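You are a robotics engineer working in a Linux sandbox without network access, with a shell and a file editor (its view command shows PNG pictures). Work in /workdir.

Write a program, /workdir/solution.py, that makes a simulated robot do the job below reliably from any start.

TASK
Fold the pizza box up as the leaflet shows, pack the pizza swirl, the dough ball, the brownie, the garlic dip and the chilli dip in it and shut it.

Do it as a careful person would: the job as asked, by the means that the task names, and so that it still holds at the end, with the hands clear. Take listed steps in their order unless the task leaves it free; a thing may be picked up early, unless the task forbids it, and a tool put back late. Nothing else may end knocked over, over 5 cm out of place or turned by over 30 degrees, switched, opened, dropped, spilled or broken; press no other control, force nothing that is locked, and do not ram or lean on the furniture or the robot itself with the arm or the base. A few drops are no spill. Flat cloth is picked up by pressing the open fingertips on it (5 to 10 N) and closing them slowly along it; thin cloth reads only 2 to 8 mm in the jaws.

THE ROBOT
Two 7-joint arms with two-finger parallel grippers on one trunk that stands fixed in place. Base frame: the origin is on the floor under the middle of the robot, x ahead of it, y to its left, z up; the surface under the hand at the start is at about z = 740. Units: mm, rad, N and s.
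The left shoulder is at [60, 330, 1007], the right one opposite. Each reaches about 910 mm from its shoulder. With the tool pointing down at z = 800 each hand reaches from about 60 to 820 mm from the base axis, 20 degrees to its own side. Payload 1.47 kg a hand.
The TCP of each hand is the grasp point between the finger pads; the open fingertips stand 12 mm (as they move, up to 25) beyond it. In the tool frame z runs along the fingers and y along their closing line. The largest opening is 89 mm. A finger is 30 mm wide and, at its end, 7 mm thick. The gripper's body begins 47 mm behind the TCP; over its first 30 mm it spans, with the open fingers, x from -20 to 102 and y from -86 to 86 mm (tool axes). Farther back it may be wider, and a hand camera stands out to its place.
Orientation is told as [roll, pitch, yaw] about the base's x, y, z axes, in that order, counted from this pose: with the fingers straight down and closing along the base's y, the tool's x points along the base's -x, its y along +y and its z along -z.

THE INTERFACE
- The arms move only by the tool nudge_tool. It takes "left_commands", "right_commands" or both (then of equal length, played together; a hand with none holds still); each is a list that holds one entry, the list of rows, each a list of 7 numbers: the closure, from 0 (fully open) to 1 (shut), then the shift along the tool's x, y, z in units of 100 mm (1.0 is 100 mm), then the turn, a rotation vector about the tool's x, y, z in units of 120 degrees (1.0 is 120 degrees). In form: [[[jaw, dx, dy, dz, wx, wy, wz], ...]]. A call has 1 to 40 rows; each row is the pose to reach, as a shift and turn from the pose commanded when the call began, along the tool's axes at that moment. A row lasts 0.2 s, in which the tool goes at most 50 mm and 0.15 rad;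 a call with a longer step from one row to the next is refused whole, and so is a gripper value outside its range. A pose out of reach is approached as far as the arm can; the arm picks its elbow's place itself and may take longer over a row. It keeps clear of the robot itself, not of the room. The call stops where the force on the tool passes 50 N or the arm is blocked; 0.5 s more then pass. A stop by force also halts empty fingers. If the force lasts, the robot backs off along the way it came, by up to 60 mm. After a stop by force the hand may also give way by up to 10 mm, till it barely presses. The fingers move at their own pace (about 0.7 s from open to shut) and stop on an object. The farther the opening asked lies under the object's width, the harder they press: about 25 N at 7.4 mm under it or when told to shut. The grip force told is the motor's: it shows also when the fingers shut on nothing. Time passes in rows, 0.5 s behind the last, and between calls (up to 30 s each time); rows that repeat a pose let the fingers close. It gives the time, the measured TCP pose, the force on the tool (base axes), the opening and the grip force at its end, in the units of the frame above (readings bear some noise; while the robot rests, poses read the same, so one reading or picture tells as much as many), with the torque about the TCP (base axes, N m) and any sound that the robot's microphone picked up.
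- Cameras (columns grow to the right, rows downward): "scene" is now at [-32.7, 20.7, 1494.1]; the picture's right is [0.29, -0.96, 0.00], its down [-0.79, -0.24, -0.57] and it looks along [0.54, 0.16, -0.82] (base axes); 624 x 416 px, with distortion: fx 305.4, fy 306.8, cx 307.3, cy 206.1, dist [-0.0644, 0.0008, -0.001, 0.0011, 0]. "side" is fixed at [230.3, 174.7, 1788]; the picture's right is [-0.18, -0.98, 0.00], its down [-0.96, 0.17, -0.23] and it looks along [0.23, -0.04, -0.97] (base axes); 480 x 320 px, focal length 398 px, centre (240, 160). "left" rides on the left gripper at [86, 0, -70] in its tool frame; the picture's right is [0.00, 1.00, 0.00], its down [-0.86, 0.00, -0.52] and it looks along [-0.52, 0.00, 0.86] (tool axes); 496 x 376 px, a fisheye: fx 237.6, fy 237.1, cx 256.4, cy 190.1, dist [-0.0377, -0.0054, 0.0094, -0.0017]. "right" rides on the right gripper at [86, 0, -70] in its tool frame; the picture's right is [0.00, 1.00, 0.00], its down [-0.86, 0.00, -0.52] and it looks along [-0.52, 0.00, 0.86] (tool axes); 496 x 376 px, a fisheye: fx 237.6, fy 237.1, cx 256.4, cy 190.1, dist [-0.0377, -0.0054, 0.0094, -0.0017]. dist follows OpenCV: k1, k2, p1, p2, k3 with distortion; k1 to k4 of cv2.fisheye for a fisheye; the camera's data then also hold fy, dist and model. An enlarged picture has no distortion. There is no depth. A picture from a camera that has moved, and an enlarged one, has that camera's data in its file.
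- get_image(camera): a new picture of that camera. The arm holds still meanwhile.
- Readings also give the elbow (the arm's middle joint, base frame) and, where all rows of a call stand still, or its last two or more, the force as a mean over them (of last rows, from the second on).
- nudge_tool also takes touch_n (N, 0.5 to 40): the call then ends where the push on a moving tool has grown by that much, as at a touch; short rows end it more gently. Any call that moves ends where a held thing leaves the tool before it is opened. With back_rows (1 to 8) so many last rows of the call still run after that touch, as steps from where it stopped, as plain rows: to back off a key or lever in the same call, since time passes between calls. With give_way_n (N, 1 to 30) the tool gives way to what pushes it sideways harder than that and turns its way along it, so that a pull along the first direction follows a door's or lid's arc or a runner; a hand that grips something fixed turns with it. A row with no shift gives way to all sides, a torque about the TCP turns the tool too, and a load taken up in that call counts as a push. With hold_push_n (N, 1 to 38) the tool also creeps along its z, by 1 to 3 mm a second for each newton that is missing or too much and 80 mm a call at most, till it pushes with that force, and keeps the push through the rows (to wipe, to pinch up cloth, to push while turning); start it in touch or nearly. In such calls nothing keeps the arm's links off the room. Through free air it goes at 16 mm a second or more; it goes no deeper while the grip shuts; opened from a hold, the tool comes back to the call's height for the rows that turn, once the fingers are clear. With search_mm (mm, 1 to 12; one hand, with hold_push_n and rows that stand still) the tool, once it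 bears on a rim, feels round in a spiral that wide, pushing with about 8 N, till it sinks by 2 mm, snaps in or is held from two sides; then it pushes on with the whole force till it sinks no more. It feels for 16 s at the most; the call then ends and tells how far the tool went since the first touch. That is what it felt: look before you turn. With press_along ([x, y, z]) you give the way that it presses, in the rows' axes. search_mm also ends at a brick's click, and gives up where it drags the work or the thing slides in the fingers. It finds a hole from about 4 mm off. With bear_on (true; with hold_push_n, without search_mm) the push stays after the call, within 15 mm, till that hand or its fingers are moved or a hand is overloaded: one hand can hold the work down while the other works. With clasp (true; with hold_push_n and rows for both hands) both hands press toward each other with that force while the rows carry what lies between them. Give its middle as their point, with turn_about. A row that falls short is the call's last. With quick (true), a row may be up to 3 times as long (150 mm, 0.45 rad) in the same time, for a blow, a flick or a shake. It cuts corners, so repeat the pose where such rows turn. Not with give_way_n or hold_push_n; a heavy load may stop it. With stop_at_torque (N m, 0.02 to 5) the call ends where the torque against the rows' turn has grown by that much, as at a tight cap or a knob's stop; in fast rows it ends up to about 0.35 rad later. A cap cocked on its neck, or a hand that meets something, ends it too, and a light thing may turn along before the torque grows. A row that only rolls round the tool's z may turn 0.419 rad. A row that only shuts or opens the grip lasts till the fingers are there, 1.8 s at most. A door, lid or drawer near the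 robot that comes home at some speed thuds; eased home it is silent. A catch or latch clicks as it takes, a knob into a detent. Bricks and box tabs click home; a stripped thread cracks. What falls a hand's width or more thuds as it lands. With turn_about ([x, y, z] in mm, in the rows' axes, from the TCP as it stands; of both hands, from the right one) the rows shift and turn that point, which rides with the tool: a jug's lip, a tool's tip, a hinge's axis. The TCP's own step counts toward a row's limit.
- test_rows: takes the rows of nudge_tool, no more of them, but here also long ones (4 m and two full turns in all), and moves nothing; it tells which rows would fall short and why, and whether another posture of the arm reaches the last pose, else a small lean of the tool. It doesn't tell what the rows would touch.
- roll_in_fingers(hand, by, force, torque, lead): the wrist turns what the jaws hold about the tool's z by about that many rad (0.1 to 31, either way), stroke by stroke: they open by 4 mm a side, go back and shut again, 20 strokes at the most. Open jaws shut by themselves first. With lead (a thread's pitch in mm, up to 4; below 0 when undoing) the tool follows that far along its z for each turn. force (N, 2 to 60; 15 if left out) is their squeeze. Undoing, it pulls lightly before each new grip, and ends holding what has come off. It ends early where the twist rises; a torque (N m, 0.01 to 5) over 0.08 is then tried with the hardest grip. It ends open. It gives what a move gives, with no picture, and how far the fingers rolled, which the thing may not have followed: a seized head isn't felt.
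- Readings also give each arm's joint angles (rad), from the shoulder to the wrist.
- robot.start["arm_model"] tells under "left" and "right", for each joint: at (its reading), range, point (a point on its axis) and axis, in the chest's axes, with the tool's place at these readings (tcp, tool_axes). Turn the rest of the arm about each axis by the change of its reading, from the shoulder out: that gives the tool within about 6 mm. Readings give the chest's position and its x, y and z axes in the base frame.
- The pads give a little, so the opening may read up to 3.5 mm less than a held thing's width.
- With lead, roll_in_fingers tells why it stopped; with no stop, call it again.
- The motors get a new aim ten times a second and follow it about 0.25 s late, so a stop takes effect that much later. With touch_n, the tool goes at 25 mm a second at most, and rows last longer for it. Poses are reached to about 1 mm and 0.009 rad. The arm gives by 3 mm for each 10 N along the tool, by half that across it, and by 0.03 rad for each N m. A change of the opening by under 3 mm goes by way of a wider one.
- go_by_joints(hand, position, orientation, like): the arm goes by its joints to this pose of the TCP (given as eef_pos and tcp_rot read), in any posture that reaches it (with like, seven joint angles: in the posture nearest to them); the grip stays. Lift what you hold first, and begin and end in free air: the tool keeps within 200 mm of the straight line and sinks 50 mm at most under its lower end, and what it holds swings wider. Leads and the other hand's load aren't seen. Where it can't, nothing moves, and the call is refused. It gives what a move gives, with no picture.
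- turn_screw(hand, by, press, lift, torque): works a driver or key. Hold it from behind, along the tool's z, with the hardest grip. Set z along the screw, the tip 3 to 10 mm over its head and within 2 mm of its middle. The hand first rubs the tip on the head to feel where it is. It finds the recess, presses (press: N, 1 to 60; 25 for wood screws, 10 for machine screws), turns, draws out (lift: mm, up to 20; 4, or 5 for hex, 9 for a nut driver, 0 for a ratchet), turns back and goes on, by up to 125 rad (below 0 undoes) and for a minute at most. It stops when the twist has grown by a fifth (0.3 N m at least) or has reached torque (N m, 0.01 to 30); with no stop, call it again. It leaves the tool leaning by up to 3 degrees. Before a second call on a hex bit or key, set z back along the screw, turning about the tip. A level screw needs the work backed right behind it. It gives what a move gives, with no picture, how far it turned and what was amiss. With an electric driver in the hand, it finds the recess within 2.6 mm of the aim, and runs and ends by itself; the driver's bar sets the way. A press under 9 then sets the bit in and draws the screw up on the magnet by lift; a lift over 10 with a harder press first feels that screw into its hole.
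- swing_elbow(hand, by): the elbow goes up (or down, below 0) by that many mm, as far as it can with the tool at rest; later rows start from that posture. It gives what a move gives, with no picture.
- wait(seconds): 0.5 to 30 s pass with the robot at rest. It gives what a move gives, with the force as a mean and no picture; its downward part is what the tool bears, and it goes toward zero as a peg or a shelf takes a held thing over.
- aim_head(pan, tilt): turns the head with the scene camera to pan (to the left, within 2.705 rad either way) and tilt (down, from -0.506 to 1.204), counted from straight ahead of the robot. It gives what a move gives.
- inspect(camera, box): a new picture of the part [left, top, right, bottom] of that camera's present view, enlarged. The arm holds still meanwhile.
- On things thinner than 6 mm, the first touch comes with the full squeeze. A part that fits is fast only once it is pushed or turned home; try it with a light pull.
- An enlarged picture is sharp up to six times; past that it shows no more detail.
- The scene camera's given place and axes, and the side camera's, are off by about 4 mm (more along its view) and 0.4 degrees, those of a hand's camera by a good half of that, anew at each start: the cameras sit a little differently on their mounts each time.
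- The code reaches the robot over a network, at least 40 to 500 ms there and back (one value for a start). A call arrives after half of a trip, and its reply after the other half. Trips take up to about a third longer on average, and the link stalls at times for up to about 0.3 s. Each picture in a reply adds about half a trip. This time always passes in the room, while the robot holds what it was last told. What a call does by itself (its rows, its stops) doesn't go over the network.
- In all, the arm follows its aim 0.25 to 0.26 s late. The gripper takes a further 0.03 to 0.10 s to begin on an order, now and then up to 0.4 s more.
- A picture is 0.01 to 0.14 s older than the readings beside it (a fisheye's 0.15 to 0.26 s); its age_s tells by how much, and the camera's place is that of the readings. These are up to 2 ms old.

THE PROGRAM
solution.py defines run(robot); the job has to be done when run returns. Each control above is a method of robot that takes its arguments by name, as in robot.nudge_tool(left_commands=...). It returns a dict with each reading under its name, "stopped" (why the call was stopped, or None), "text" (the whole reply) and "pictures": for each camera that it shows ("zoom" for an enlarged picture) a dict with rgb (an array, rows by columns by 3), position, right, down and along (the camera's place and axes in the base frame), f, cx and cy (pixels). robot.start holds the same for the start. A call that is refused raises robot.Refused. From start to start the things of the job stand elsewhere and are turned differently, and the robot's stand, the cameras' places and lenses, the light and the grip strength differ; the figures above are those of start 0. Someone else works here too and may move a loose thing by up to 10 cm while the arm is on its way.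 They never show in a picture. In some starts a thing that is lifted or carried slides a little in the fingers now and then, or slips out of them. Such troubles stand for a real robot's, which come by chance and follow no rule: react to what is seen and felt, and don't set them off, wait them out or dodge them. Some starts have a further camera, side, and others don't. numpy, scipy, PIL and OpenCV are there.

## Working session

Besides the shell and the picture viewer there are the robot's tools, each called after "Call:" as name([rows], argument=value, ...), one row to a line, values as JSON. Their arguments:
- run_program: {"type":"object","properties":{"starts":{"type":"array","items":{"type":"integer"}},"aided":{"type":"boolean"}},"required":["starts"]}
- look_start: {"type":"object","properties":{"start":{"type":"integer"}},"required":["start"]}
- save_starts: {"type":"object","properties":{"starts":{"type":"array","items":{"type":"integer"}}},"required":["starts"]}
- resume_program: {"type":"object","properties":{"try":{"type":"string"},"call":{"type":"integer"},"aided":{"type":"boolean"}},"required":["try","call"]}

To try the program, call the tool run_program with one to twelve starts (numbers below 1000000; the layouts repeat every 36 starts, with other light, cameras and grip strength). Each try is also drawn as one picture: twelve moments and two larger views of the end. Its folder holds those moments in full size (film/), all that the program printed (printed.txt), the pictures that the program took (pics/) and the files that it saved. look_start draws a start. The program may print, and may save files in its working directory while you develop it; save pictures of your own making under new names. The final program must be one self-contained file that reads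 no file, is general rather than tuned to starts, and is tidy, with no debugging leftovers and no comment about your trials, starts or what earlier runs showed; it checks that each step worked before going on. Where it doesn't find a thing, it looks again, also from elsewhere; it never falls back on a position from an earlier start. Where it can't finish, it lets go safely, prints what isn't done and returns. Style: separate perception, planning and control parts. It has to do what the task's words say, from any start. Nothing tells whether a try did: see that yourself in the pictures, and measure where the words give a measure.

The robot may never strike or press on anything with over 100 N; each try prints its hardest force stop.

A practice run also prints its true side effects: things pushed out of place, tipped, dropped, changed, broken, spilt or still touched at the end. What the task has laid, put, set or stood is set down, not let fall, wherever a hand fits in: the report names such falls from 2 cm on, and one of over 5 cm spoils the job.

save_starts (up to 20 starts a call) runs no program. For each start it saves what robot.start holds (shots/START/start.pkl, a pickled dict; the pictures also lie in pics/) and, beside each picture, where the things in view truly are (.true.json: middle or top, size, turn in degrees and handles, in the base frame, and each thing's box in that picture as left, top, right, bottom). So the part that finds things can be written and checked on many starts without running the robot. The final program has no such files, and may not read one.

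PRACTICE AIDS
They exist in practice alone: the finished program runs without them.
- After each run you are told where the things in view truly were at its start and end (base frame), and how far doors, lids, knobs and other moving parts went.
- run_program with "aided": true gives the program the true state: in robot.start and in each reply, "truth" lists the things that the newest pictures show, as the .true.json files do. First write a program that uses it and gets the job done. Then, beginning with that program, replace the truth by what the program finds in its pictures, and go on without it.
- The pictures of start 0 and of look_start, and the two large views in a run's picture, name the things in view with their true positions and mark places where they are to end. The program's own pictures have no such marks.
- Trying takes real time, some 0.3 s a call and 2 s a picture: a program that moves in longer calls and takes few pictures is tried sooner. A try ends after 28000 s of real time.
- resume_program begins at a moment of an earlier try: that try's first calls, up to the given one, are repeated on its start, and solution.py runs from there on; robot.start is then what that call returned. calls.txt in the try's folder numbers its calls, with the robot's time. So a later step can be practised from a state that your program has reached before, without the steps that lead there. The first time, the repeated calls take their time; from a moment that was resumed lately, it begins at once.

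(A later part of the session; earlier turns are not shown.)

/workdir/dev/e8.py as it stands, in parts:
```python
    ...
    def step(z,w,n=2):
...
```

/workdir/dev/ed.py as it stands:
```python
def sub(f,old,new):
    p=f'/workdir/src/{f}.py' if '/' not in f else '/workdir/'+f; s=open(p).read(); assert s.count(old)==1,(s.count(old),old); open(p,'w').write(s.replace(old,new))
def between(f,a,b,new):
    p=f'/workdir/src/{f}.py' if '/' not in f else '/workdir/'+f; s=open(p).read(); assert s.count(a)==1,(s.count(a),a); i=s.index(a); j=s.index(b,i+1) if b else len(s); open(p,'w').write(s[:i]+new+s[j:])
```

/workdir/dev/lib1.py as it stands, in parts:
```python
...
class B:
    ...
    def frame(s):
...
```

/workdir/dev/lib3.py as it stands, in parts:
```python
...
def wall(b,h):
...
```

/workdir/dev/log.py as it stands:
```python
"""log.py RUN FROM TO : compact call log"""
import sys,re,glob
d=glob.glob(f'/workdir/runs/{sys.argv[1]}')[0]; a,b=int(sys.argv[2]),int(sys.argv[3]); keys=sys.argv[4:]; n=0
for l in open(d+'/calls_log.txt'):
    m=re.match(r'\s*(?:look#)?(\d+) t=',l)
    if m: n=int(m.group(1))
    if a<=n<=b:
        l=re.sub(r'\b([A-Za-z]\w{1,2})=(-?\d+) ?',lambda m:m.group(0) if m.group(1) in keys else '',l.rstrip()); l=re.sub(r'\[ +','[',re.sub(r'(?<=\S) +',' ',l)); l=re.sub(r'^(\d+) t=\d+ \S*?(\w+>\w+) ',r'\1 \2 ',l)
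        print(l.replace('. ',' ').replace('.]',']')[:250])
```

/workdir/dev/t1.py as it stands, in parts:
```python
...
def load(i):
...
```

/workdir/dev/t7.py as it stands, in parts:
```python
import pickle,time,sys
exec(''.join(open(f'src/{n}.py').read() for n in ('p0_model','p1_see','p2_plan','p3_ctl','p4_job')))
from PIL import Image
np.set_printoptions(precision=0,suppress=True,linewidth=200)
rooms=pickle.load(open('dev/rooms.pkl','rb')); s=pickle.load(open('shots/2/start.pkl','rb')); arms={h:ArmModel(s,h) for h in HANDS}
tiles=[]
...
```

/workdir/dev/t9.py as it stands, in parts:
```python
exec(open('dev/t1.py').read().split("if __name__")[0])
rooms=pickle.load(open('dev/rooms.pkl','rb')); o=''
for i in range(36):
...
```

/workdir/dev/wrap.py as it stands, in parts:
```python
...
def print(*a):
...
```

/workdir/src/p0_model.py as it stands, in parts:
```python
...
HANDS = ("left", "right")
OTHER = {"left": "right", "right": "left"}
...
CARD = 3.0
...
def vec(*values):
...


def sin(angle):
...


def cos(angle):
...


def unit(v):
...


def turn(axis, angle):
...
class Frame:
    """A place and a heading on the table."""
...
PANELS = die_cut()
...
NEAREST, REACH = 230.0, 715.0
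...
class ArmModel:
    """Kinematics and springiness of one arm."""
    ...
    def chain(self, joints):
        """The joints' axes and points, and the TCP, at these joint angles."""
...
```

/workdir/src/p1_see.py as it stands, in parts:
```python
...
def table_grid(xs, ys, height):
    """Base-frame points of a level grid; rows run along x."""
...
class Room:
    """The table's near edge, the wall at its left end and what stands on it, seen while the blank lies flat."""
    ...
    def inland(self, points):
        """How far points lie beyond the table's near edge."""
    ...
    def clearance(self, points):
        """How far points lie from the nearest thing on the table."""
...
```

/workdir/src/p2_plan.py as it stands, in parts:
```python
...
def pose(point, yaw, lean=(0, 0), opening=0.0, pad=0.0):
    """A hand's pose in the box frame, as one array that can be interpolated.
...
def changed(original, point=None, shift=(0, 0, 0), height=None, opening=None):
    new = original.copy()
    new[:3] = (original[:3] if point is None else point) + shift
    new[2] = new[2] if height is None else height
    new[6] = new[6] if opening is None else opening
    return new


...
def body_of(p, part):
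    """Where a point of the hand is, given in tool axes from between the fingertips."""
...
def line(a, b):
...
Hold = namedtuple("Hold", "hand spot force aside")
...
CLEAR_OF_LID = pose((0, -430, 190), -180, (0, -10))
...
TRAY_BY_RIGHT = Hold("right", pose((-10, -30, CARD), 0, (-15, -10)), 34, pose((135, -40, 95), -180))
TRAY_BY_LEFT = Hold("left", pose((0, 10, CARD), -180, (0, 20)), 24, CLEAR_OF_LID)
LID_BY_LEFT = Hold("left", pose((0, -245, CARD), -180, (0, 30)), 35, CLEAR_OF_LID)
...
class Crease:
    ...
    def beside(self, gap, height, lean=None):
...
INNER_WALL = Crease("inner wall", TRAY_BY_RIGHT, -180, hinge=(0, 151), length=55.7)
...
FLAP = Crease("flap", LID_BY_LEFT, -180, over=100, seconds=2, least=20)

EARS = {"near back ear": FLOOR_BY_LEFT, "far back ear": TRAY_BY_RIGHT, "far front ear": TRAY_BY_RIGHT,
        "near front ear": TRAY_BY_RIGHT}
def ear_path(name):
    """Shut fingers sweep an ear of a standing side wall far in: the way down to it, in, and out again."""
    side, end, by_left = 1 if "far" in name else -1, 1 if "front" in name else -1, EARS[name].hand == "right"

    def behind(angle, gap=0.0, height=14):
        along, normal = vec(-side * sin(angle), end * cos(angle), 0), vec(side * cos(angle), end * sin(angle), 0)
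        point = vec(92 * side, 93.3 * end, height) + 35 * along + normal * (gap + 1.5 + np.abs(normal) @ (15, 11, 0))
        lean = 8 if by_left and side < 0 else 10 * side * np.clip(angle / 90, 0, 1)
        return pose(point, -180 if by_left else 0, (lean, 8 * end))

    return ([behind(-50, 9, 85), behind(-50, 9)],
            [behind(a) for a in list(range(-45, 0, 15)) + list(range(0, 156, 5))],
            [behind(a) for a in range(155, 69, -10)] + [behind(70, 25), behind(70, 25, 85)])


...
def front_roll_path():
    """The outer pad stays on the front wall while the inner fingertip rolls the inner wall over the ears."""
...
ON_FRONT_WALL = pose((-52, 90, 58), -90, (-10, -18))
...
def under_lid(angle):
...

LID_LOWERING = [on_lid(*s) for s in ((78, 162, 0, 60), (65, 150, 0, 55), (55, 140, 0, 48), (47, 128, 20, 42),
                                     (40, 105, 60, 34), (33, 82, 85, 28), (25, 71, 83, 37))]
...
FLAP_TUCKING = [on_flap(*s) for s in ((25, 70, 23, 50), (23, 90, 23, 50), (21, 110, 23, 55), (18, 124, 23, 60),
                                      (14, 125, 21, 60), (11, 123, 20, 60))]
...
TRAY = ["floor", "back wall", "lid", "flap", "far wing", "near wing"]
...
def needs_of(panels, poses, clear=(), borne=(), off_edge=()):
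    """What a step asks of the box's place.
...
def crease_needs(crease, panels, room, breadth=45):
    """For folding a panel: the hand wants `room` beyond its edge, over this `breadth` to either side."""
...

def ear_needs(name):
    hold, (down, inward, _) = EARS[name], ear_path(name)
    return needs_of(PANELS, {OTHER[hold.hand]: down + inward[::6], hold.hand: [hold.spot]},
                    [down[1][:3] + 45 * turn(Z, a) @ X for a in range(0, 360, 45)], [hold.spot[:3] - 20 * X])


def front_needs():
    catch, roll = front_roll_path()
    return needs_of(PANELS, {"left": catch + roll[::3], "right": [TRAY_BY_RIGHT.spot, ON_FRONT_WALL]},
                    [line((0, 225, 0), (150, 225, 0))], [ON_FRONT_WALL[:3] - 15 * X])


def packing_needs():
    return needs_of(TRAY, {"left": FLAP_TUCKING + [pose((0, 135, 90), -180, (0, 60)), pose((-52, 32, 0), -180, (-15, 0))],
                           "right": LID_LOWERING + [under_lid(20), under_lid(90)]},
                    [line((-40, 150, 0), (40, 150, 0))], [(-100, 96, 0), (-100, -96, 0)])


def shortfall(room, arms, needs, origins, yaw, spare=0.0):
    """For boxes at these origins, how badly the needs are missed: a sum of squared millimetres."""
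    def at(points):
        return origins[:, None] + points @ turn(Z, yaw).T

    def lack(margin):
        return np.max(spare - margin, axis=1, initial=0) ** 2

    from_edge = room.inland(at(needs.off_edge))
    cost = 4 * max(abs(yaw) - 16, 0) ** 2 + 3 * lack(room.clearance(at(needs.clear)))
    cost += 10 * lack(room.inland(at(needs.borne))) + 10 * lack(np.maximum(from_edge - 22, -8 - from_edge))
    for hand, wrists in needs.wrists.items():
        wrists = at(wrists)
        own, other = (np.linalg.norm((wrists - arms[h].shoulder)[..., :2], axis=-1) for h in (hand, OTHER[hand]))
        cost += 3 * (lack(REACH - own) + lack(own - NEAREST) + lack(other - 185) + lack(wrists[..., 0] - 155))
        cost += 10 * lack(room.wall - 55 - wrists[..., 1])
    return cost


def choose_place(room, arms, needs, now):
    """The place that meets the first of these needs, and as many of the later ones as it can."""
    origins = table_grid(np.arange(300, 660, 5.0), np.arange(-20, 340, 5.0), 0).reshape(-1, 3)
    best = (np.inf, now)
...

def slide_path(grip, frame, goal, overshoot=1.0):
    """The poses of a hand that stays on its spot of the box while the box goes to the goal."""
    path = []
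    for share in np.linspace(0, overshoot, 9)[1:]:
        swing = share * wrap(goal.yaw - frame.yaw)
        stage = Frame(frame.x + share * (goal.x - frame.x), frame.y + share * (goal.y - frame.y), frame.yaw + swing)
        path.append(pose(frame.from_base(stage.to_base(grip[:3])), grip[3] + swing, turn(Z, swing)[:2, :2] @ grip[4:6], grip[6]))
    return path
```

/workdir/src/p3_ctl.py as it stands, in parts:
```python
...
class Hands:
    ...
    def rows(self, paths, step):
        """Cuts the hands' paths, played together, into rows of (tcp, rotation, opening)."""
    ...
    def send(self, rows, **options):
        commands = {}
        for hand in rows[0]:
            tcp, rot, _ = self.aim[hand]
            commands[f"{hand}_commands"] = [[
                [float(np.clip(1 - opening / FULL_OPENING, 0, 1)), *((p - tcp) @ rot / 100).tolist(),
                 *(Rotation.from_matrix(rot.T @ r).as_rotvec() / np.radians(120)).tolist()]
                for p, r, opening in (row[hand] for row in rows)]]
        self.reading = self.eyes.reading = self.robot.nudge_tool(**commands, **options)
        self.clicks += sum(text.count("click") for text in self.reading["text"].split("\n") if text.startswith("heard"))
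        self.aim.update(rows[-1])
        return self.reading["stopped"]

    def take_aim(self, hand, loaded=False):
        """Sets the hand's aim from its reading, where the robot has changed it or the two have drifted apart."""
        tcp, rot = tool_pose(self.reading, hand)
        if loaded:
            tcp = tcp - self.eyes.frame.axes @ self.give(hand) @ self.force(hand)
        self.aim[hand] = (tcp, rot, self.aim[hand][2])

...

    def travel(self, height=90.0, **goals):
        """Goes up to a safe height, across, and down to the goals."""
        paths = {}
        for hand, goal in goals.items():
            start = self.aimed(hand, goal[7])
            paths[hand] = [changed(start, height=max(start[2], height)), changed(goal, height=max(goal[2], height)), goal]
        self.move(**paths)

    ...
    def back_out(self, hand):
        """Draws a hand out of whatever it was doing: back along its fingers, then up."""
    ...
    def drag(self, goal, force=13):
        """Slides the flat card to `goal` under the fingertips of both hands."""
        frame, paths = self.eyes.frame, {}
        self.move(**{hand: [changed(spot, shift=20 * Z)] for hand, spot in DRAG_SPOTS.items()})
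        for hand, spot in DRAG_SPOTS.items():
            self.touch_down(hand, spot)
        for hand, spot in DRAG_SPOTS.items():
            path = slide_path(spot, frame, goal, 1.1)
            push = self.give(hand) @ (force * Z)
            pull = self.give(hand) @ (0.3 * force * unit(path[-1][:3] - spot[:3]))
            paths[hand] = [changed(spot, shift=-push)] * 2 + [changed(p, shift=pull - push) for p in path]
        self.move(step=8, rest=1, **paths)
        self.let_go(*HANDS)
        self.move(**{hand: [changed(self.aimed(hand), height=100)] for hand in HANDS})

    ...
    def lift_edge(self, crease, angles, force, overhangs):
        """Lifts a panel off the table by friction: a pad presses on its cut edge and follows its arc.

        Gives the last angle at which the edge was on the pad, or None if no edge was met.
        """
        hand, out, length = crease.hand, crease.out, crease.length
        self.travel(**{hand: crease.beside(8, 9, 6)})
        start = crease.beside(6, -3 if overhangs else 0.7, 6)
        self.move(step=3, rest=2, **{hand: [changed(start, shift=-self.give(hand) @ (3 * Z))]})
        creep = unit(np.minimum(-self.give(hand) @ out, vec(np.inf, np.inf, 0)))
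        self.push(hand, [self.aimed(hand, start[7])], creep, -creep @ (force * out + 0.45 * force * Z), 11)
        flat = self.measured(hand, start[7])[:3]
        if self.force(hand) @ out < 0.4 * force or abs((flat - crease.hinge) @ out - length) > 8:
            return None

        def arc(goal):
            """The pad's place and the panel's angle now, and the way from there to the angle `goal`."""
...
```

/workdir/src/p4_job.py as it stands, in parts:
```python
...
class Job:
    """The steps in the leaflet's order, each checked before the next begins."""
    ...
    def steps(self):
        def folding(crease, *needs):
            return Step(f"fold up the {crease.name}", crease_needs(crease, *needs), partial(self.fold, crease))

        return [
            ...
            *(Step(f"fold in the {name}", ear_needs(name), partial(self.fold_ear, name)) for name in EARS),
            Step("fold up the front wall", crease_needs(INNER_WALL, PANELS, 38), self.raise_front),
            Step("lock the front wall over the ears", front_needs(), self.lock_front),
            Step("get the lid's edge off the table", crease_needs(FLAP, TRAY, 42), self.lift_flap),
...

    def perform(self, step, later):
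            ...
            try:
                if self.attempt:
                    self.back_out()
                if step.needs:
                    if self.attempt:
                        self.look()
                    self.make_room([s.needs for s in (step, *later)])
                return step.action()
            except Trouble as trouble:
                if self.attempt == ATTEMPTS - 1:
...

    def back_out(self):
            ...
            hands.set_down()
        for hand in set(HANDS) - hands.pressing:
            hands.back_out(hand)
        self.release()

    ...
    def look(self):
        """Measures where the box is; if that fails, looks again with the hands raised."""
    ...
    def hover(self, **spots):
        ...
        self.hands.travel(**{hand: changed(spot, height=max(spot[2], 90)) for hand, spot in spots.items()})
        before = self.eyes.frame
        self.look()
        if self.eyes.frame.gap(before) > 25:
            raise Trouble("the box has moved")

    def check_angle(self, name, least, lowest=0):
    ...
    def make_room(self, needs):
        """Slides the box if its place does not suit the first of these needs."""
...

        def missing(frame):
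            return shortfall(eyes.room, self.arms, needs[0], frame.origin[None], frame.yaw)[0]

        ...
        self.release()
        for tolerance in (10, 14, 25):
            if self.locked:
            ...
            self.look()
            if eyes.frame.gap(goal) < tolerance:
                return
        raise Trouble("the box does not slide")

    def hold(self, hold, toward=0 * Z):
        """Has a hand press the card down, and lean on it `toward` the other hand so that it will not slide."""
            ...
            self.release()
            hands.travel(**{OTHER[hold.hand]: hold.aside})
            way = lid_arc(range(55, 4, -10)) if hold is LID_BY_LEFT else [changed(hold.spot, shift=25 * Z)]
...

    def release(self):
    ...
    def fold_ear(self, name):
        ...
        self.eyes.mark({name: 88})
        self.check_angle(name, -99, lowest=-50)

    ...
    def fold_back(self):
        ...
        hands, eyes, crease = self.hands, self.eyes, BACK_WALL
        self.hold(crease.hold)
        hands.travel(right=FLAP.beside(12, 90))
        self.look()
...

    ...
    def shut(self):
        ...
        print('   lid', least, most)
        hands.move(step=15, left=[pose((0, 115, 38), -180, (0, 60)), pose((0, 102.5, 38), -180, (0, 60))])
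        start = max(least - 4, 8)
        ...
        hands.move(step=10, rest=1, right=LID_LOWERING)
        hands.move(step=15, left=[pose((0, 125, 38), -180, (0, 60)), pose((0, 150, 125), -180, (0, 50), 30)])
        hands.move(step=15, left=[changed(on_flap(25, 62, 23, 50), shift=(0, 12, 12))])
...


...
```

```bash
cd /workdir; python dev/log.py 061_start31 326 339 f1 | grep -v "stopped in row" | cut -c1-150; python - <<'E'
exec(open('/workdir/src/p0_model.py').read())
import pickle
np.set_printoptions(precision=0,suppress=True)
s=pickle.load(open('/workdir/shots/31/start.pkl','rb')); a=ArmModel(s,'left')
L=pickle.load(open('/workdir/runs/061_start31/looks.pkl','rb'))
for l in L[::3]+L[-1:]: r=l['reading']; print(l['n'],np.round(r['left_joint angles'],2).tolist(),r['left_elbow'],np.round(r['right_joint angles'],2).tolist())
print(a.chain(L[-1]['reading']['left_joint angles'])[1]); print(s['arm_model']['left']['range'])
E
ls runs/061_start31/pics | tail -6
```

```text
326 lift_edge>push | L n12 [-0.6 185.7 2.6] y-180 l[-0 5] w42.1 F[-0.9 13.7 3.7] e98,505,1244 | R(still) n0 [-9.8 -31 6.4] y0 l[-15 -12] w0.1 F[0.9 -4
327 lift_edge>push | L n6 [-0.6 185 10.8] y-180 l[0 6] w41.5 F[-1.3 12.3 1 ] e91,505,1242 | R(still) n0 [-9.8 -31.1 6.4] y0 l[-15 -12] w0.1 F[1.2 -5.2
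328 lift_edge>push | L n6 [-0.6 182 23.2] y-180 l[-0 6] w41.8 F[-1.9 12.8 2.7] e84,502,1247 | R(still) n0 [-9.8 -31.3 6.4] y0 l[-15 -12] w0.1 F[-0.2 -
329 lift_edge>push | L n6 [-0.7 175.9 33.7] y-180 l[-0 6] w41.5 F[0.4 11.1 4.5] e73,498,1251 | R(still) n0 [-9.8 -31.3 6.4] y0 l[-15 -12] w0.1 F[0 -6 
330 lift_edge>push | L n6 [-0.5 167.5 43.1] y-180 l[0 6] w41.5 F[-0.6 10.9 6.5] e73,492,1254 | R(still) n0 [-9.8 -31.3 6.4] y0 l[-15 -12] w0.1 F[1 -5.
331 lift_edge>push | L n6 [-0.6 158.8 48.8] y-180 l[-0 6] w41.0 F[1 8.2 8.7] e70,497,1254 | R(still) n0 [-9.9 -31.3 6.4] y0 l[-15 -12] w0.1 F[1.3 -5.5
332 lift>lift_edge | L n5 [-2.5 189.3 29.4] y-180 l[0 7] w39.6 F[1.5 -0.9 0.3] e76,508,1251 | R(still) n0 [-9.9 -31.3 6.4] y0 l[-15 -12] w0.1 F[0.3 -6
333 perform>raise_front | L n7 [-1.1 175 10.2] y-180 l[0 21] w39.7 F[-0.5 0.3 0.8] e74,552,1202 | R(still) n0 [-9.9 -31.2 6.4] y0 l[-15 -12] w0.1 F[0.
334 perform>raise_front | L n23 [0.2 63.5 94.2] y-180 l[-0 22] w39.7 F[0.5 1.6 1.8] e55,521,1233 | R(still) n0 [-9.9 -31.1 6.4] y0 l[-15 -12] w0.1 F[-
335 perform>raise_front | L n18 [24.4 199.9 87.7] y-180 l[0 28] w46.3 F[0.1 -0.2 0.6] e63,557,1198 | R(still) n0 [-9.9 -31 6.4] y0 l[-15 -12] w0.1 F[-
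  look#337 t=702 [415.2 242.6 -4.3] moved [-0.2 -0.4 -0.1] err [-0.8 -0.4 -0.3] tilt 0 f1=41 
== 8 lock the front wall over the ears
338 lock_front>travel | L n3 [47.7 200.8 85 ] y-180 l[-0 28] w46.3 F[0.7 0.2 0 ] e81,564,1186 | R(still) n0 [-9.7 -30.5 6.4] y0 l[-15 -12] w0.1 F[1 -5
339 perform>lock_front | L n18 [46.1 177.2 63.4] y-181 l[0 34] w46.3 F[-2 0.7 -0.6] e91,571,1177 | R(still) n0 [-9.6 -29.1 7.4] y0 l[-16 -12] w0.1 F[-
      ! the left forearm leant on something, up to 59 N
20 [-0.07, -0.3, -0.1, 2.7, 0.32, 0.82, -0.41] [25.2, 334.4, 1303.6] [0.7, 0.24, 0.21, 2.13, 0.04, 0.66, 0.89]
45 [-0.21, 0.14, 0.32, 2.21, -0.02, 0.91, 1.83] [148.6, 332.3, 1290.8] [0.81, 0.78, 0.51, 1.64, -0.91, 0.8, -1.46]
82 [-0.2, -0.18, -0.12, 2.55, 0.32, 0.84, -0.41] [61.0, 336.1, 1307.3] [0.66, 0.52, 0.23, 1.67, -0.0, 0.86, 0.72]
115 [0.07, 0.39, 0.13, 2.12, 0.05, 0.88, 0.29] [221.1, 312.9, 1257.3] [0.84, 0.5, 0.38, 1.76, -0.49, 0.86, -0.22]
143 [-0.18, -0.06, -0.12, 2.43, 0.29, 0.92, -0.64] [88.3, 339.2, 1306.1] [0.84, 0.39, 0.12, 1.87, 0.03, 0.75, 1.09]
164 [0.13, 0.26, 0.1, 2.05, -0.03, 0.84, 0.15] [184.5, 307.5, 1278.0] [0.65, 0.66, 0.52, 1.62, -0.7, 0.77, -1.52]
204 [-0.42, 0.37, 0.97, 2.0, -0.41, 1.15, 0.68] [200.9, 345.7, 1267.9] [0.64, 0.64, 0.52, 1.66, -0.72, 0.72, -1.51]
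228 [-0.65, 0.35, 0.93, 2.08, -0.36, 0.88, 0.39] [189.5, 373.5, 1271.5] [0.66, 0.66, 0.52, 1.61, -0.71, 0.78, -1.52]
253 [-1.95, 0.88, 1.69, 2.45, -0.73, 1.05, 0.19] [30.9, 553.0, 1199.3] [1.05, 0.44, -0.13, 1.84, 0.18, 0.75, 0.91]
283 [-1.51, 0.66, 1.39, 2.15, -0.6, 1.11, 0.22] [123.0, 513.5, 1231.7] [0.83, 0.72, 0.25, 1.74, -0.66, 0.46, -1.57]
309 [-1.94, 0.75, 1.75, 2.48, -0.59, 0.97, 0.2] [40.5, 529.3, 1228.4] [0.96, 0.33, -0.07, 1.95, 0.16, 0.74, 0.86]
337 [-1.79, 0.84, 1.42, 2.19, -0.44, 1.09, -0.15] [63.0, 557.4, 1198.2] [0.81, 0.68, 0.24, 1.79, -0.68, 0.45, -1.52]
337 [-1.79, 0.84, 1.42, 2.19, -0.44, 1.09, -0.15] [63.0, 557.4, 1198.2] [0.81, 0.68, 0.24, 1.79, -0.68, 0.45, -1.52]
[[  60.  330. 1007.]
 [  60.  330. 1007.]
 [  12.  544. 1202.]
 [  62.  560. 1196.]
 [ 389.  563. 1071.]
 [ 389.  563. 1071.]
 [ 461.  522.  980.]]
[[-3.05433, 3.05433], [-2.02458, 2.05949], [-3.05433, 3.05433], [-0.05236, 3.15905], [-3.05433, 3.05433], [-1.65806, 3.10669], [-3.05433, 3.05433]]
387_scene.json
387_scene.png
388_left.json
388_left.png
389_right.json
389_right.png
```

```bash
cd /workdir; cat > /tmp/e.py <<'E'
exec(open('/workdir/dev/ed.py').read())
sub('p2_plan','new[:3] = (original[:3] if point is None else point) + shift','new[:3] = np.add(original[:3] if point is None else point, shift)')
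sub('p2_plan','TRAY_BY_LEFT = Hold("left", pose((0, 10, CARD), -180, (0, 20)), 24, CLEAR_OF_LID)','TRAY_BY_LEFT = Hold("left", pose((0, 45, CARD), -180, (0, 18)), 24, pose((-60, -200, 130), -90))')
between('p2_plan','EARS = {','    return ([behind(-50','''EARS = {"near back ear": TRAY_BY_LEFT, "far back ear": TRAY_BY_LEFT,
        "far front ear": TRAY_BY_RIGHT, "near front ear": TRAY_BY_RIGHT}


def ear_path(name):
    """Shut fingers sweep an ear of a standing side wall far in: the way down to it, in, and out again."""
    side, end = 1 if "far" in name else -1, 1 if "front" in name else -1

    def behind(angle, gap=0.0, height=14):
        along, normal = vec(-side * sin(angle), end * cos(angle), 0), vec(side * cos(angle), end * sin(angle), 0)
        point = vec(92 * side, 93.3 * end, height) + 35 * along + normal * (gap + 1.5 + np.abs(normal) @ (15, 11, 0))
        lean = 8 if name == "near front ear" else 10 * side * np.clip(angle / 90, 0, 1)
        return pose(point, -180 if end > 0 else 0, (lean, 8 * end))

''')
between('p2_plan','def ear_needs','def slide_path','''def ear_needs(name):
    hold, (down, inward, _) = EARS[name], ear_path(name)
    around = [down[1][:3] + 40 * turn(Z, a) @ X for a in range(0, 360, 45)] + [body_of(down[1], 70 * X)]
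    return needs_of(PANELS, {OTHER[hold.hand]: down + inward[::6], hold.hand: [hold.spot]}, around, [hold.spot[:3] - 20 * X])


def front_needs():
    catch, roll = front_roll_path()
    return needs_of(PANELS, {"left": [INNER_WALL.beside(9, 5)] + catch + roll[::3], "right": [TRAY_BY_RIGHT.spot, ON_FRONT_WALL]},
                    [line((-25, 235, 0), (25, 235, 0))], [ON_FRONT_WALL[:3] - 15 * X])


def packing_needs():
    return needs_of(TRAY, {"left": FLAP_TUCKING + [BEFORE_FRONT_WALL, pose((-52, 32, 0), -180, (-15, 0))],
                           "right": LID_LOWERING + [under_lid(20), under_lid(90)]},
                    [line((-40, 150, 0), (40, 150, 0))], [(-100, 96, 0), (-100, -96, 0)])


def leeway(room, arms, needs, origins, yaw):
    """For boxes at these origins, the least room in mm that any of the needs has to spare."""
    def at(points):
        return origins[:, None] + points @ turn(Z, yaw).T

    from_edge = room.inland(at(needs.off_edge))
    spare = [room.clearance(at(needs.clear)), room.inland(at(needs.borne)), np.maximum(from_edge - 22, -10 - from_edge)]
    for hand, wrists in needs.wrists.items():
        wrists = at(wrists)
        own, other = (np.linalg.norm((wrists - arms[h].shoulder)[..., :2], axis=-1) for h in (hand, OTHER[hand]))
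        spare += [REACH - own, own - NEAREST, other - 185, wrists[..., 0] - 155, room.wall - 72 - wrists[..., 1]]
    return np.concatenate(spare, axis=1).min(1, initial=3 * (16 - abs(yaw)))


def choose_place(room, arms, needs, now):
    """The place that serves the longest run of steps with these needs, with the most to spare."""
    origins = table_grid(np.arange(300, 660, 5.0), np.arange(-20, 340, 5.0), 0).reshape(-1, 3)
    yaws = np.arange(-12, 13, 4)
    score = -0.1 * yaws[:, None] ** 2 - 0.03 * np.linalg.norm(origins - now.origin, axis=1)
    score += 0.3 * np.minimum(room.inland(origins) - 160, 0)
    serves = np.ones(score.shape, bool)
    for need in needs:
        spare = np.array([leeway(room, arms, need, origins, yaw) for yaw in yaws])
        serves &= spare > min(1, spare.max() - 4)
        if not serves.any():
            break
        score += serves * (200 + np.minimum(spare, 15))
    i, j = np.unravel_index(np.argmax(score), score.shape)
    return Frame(*origins[j, :2], yaws[i])


''')
between('p2_plan','def slide_path','        swing =','''def slide_path(grip, frame, goal, overshoot=0.0):
    """The poses of a hand that stays on its spot of the box while the box goes to the goal, and `overshoot` mm on."""
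    path, gap = [], frame.gap(goal)
    for share in np.linspace(0, 1 + overshoot / gap, int(gap / 20) + 2)[1:]:
''')
sub('p2_plan','LID_LOWERING = [','BEFORE_FRONT_WALL = pose((0, 120, 38), -180, (0, 60))\nLID_LOWERING = [')
sub('p3_ctl','slide_path(spot, frame, goal, 1.1)','slide_path(spot, frame, goal, 5 + 0.05 * frame.gap(goal))')
sub('p3_ctl','''        self.travel(**{hand: crease.beside(8, 9, 6)})
        start = crease.beside(6, -3 if overhangs else 0.7, 6)
''','''        start = crease.beside(6, -1.5, 15) if overhangs else crease.beside(6, 0.7, 6)
        self.travel(**{hand: changed(start, shift=2 * out + 9 * Z)})
''')
sub('p3_ctl','''        self.aim.update(rows[-1])
        return self.reading["stopped"]
''','''        self.aim.update(rows[-1])
        stopped = self.reading["stopped"]
        if stopped and "left the tool" in stopped:
            for hand in self.pressing - set(rows[0]):
                aim = self.aim[hand]
                self.take_aim(hand)
                self.send([{hand: aim}] * 3)
        return stopped
''')
sub('p3_ctl','''    def travel(self''','''    def raise_elbows(self):
        """Swings up the elbow of a free arm that has drifted sideways, where it could meet the wall."""
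        for hand in set(HANDS) - self.pressing:
            arm = self.arms[hand]
            points = arm.chain(self.reading[f"{hand}_joint angles"])[1] - arm.shoulder
            if abs(points[3] @ unit(np.cross(Z, points[5]))) > 70:
                self.reading = self.eyes.reading = self.robot.swing_elbow(hand=hand, by=200)
                self.take_aim(hand)

    def travel(self''')
between('p4_job','        def missing(frame)','        self.release()','''        def spare(frame):
            return leeway(eyes.room, self.arms, needs[0], frame.origin[None], frame.yaw)[0]

        if spare(eyes.frame) > -7:
            return
        goal = choose_place(eyes.room, self.arms, needs, eyes.frame)
        print('   place', round(spare(eyes.frame)), vec(goal.x, goal.y, goal.yaw), round(spare(goal)))
        if spare(eyes.frame) > spare(goal) - 6:
            return
''')
sub('p4_job','''            if eyes.frame.gap(goal) < tolerance:
''','''            if eyes.frame.gap(goal) < tolerance and (tolerance > 20 or spare(eyes.frame) > min(0, spare(goal)) - 5):
''')
sub('p4_job','for tolerance in (10, 14, 25):','for tolerance in (14, 18, 30):')
sub('p4_job','''crease_needs(INNER_WALL, PANELS, 38), self.raise_front''','''front_needs(), self.raise_front''')
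sub('p4_job','''ears", front_needs(), self.lock_front''','''ears", None, self.lock_front''')
sub('p4_job','''                    self.back_out()
                if step.needs:
                    if self.attempt:
                        self.look()
                    self.make_room([s.needs for s in (step, *later)])
                return step.action()''','''                    self.back_out()
                    if self.eyes.room:
                        self.look()
                if step.needs:
                    self.make_room([s.needs for s in (step, *later) if s.needs])
                self.hands.raise_elbows()
                return step.action()''')
sub('p4_job','''        for hand in set(HANDS) - hands.pressing:
            hands.back_out(hand)''','''        hands.raise_elbows()
        for hand in set(HANDS) - hands.pressing:
            hands.back_out(hand)''')
sub('p4_job','''        before = self.eyes.frame
        self.look()
        if self.eyes.frame.gap(before)''','''        self.hands.raise_elbows()
        before = self.eyes.frame
        self.look()
        if self.eyes.frame.gap(before)''')
sub('p4_job','''        self.hold(crease.hold)
        hands.travel(right=FLAP.beside(12, 90))''','''        self.hold(crease.hold, aside=CLEAR_OF_LID)
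        hands.travel(right=FLAP.beside(12, 90))''')
sub('p4_job','def hold(self, hold, toward=0 * Z):','def hold(self, hold, toward=0 * Z, aside=None):')
sub('p4_job','{OTHER[hold.hand]: hold.aside}','{OTHER[hold.hand]: hold.aside if aside is None else aside}')
sub('p4_job','left=[pose((0, 115, 38), -180, (0, 60)), pose((0, 102.5, 38), -180, (0, 60))]','left=[BEFORE_FRONT_WALL, changed(BEFORE_FRONT_WALL, (0, 102.5, 38))]')
sub('p4_job','left=[pose((0, 125, 38), -180, (0, 60)), pose((0, 150, 125)','left=[BEFORE_FRONT_WALL, pose((0, 150, 125)')
sub('p4_job','self.check_angle(name, -99, lowest=-50)','self.check_angle(name, -12, lowest=-50)')
E
python /tmp/e.py; cat > dev/t6.py <<'E'
import pickle,time,sys
exec(''.join(open(f'src/{n}.py').read() for n in ('p0_model','p1_see','p2_plan','p3_ctl','p4_job')))
np.set_printoptions(precision=0,suppress=True,linewidth=200)
rooms=pickle.load(open('dev/rooms.pkl','rb')); s=pickle.load(open('shots/2/start.pkl','rb'))
class R: start=s
job=Job(R); arms=job.arms; steps=job.steps()
for i in map(int,sys.argv[1:] or range(36)):
    d,f=rooms[i]; room=Room.__new__(Room); room.__dict__=d; out=f'{i} e{room.edge:.0f} w{room.wall:.0f} {vec(*f)}'; t0=time.time(); now=Frame(*f)
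    for k,st in enumerate(steps):
        if not st.needs or k>14: continue
        m=lambda fr:leeway(room,arms,st.needs,fr.origin[None],fr.yaw)[0]
        if m(now)>-7: continue
        g=choose_place(room,arms,[x.needs for x in steps[k:15] if x.needs],now)
        if m(now)>m(g)-6: out+=f' |{k} stay {m(now):.0f}'; continue
        out+=f' |{k} {vec(g.x,g.y,g.yaw)} {m(g):.0f}'; now=g
    print(out.replace('. ',' ').replace('.]',']'),flush=True)
E
python dev/t6.py $(seq 0 17) > /tmp/a.txt & python dev/t6.py $(seq 18 35) > /tmp/b.txt; wait; cat /tmp/a.txt /tmp/b.txt
```

```text
0 e240 w554 [401  62  -8] |2 [440 110   0] 20
1 e240 w652 [435 174  -3] |1 [410 210   0] 8
2 e292 w604 [478 121   2] |9 [515 165  -4] 14
3 e188 w656 [368 183   4] |2 [390 215   0] 8
4 e292 w556 [467  96 -33] |1 [420 115  -8] 24
5 e184 w554 [370 110  20] |1 [345 110   0] 20 |2 [375 115  12] 8 |6 [405 110  -8] 4
6 e196 w700 [329 255  -1] |1 [405 235   0] 11 |9 [445 270  -8] 16
7 e230 w602 [381 182   3] |2 [445 165  -4] 32
8 e288 w652 [447 233  18] |4 [425 210  -8] 24
9 e236 w554 [453  91 -23] |1 [445 125  -8] 21
10 e284 w656 [449 176  26] |1 [420 210  -8] 24
11 e284 w606 [461 121 -15]
12 e340 w652 [508 205 -36] |1 [455 185  -8] 14
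13 e188 w604 [413  51 -13] |1 [395 125   0] 16 |9 [415 160   0] 16
14 e188 w652 [464 188 -26] |1 [435 215  -8] 16
15 e288 w698 [417 288  12] |2 [485 265  -8] 23
16 e240 w604 [451 134  15] |9 [490 175  -8] 16
17 e230 w652 [366 187  15] |2 [410 210   0] 12
18 e336 w604 [475 169   8] |2 [460 160  -8] 12
19 e292 w648 [618 188  -1] |1 [420 200  -8] 24
20 e190 w652 [459 190  -9] |1 [415 210  -4] 4
21 e232 w702 [410 179  22] |1 [405 225   4] 4 |7 [375 220 -12] 4 |10 [485 265  -4] 16
22 e288 w556 [536 127   3] |1 [485 110   0] 16
23 e236 w704 [428 259 -10] |2 [440 250   0] 15 |9 [440 275   0] 16
24 e336 w606 [482 166  -3] |1 [450 160  -4] 16
25 e436 w556 [651  45 -34] |1 [505  85   0] -1 |14 [600  85   0] 16
26 e188 w606 [418 113  11] |9 [420 165   4] 14
27 e288 w704 [467 181  25] |1 [410 240   4] 17 |9 [420 265  -8] 14
28 e236 w654 [416 133 -17] |9 [490 220  -8] 16
29 e292 w604 [473 130 -32] |1 [420 155  -8] 24
30 e188 w604 [369 122  18] |6 [445 170  -8] 24
31 e188 w700 [373 208  -1] |2 [380 235   4] 2 |6 [415 255  -4] 12
32 e192 w712 [482 165  -3] |1 [415 225  -4] 4 |9 [425 275  -4] 16
33 e240 w606 [511 158 -10] |1 [475 170  -8] 16
34 e292 w700 [552 250 -25] |1 [490 265  -8] 20
35 e288 w708 [469 215 -17]
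```

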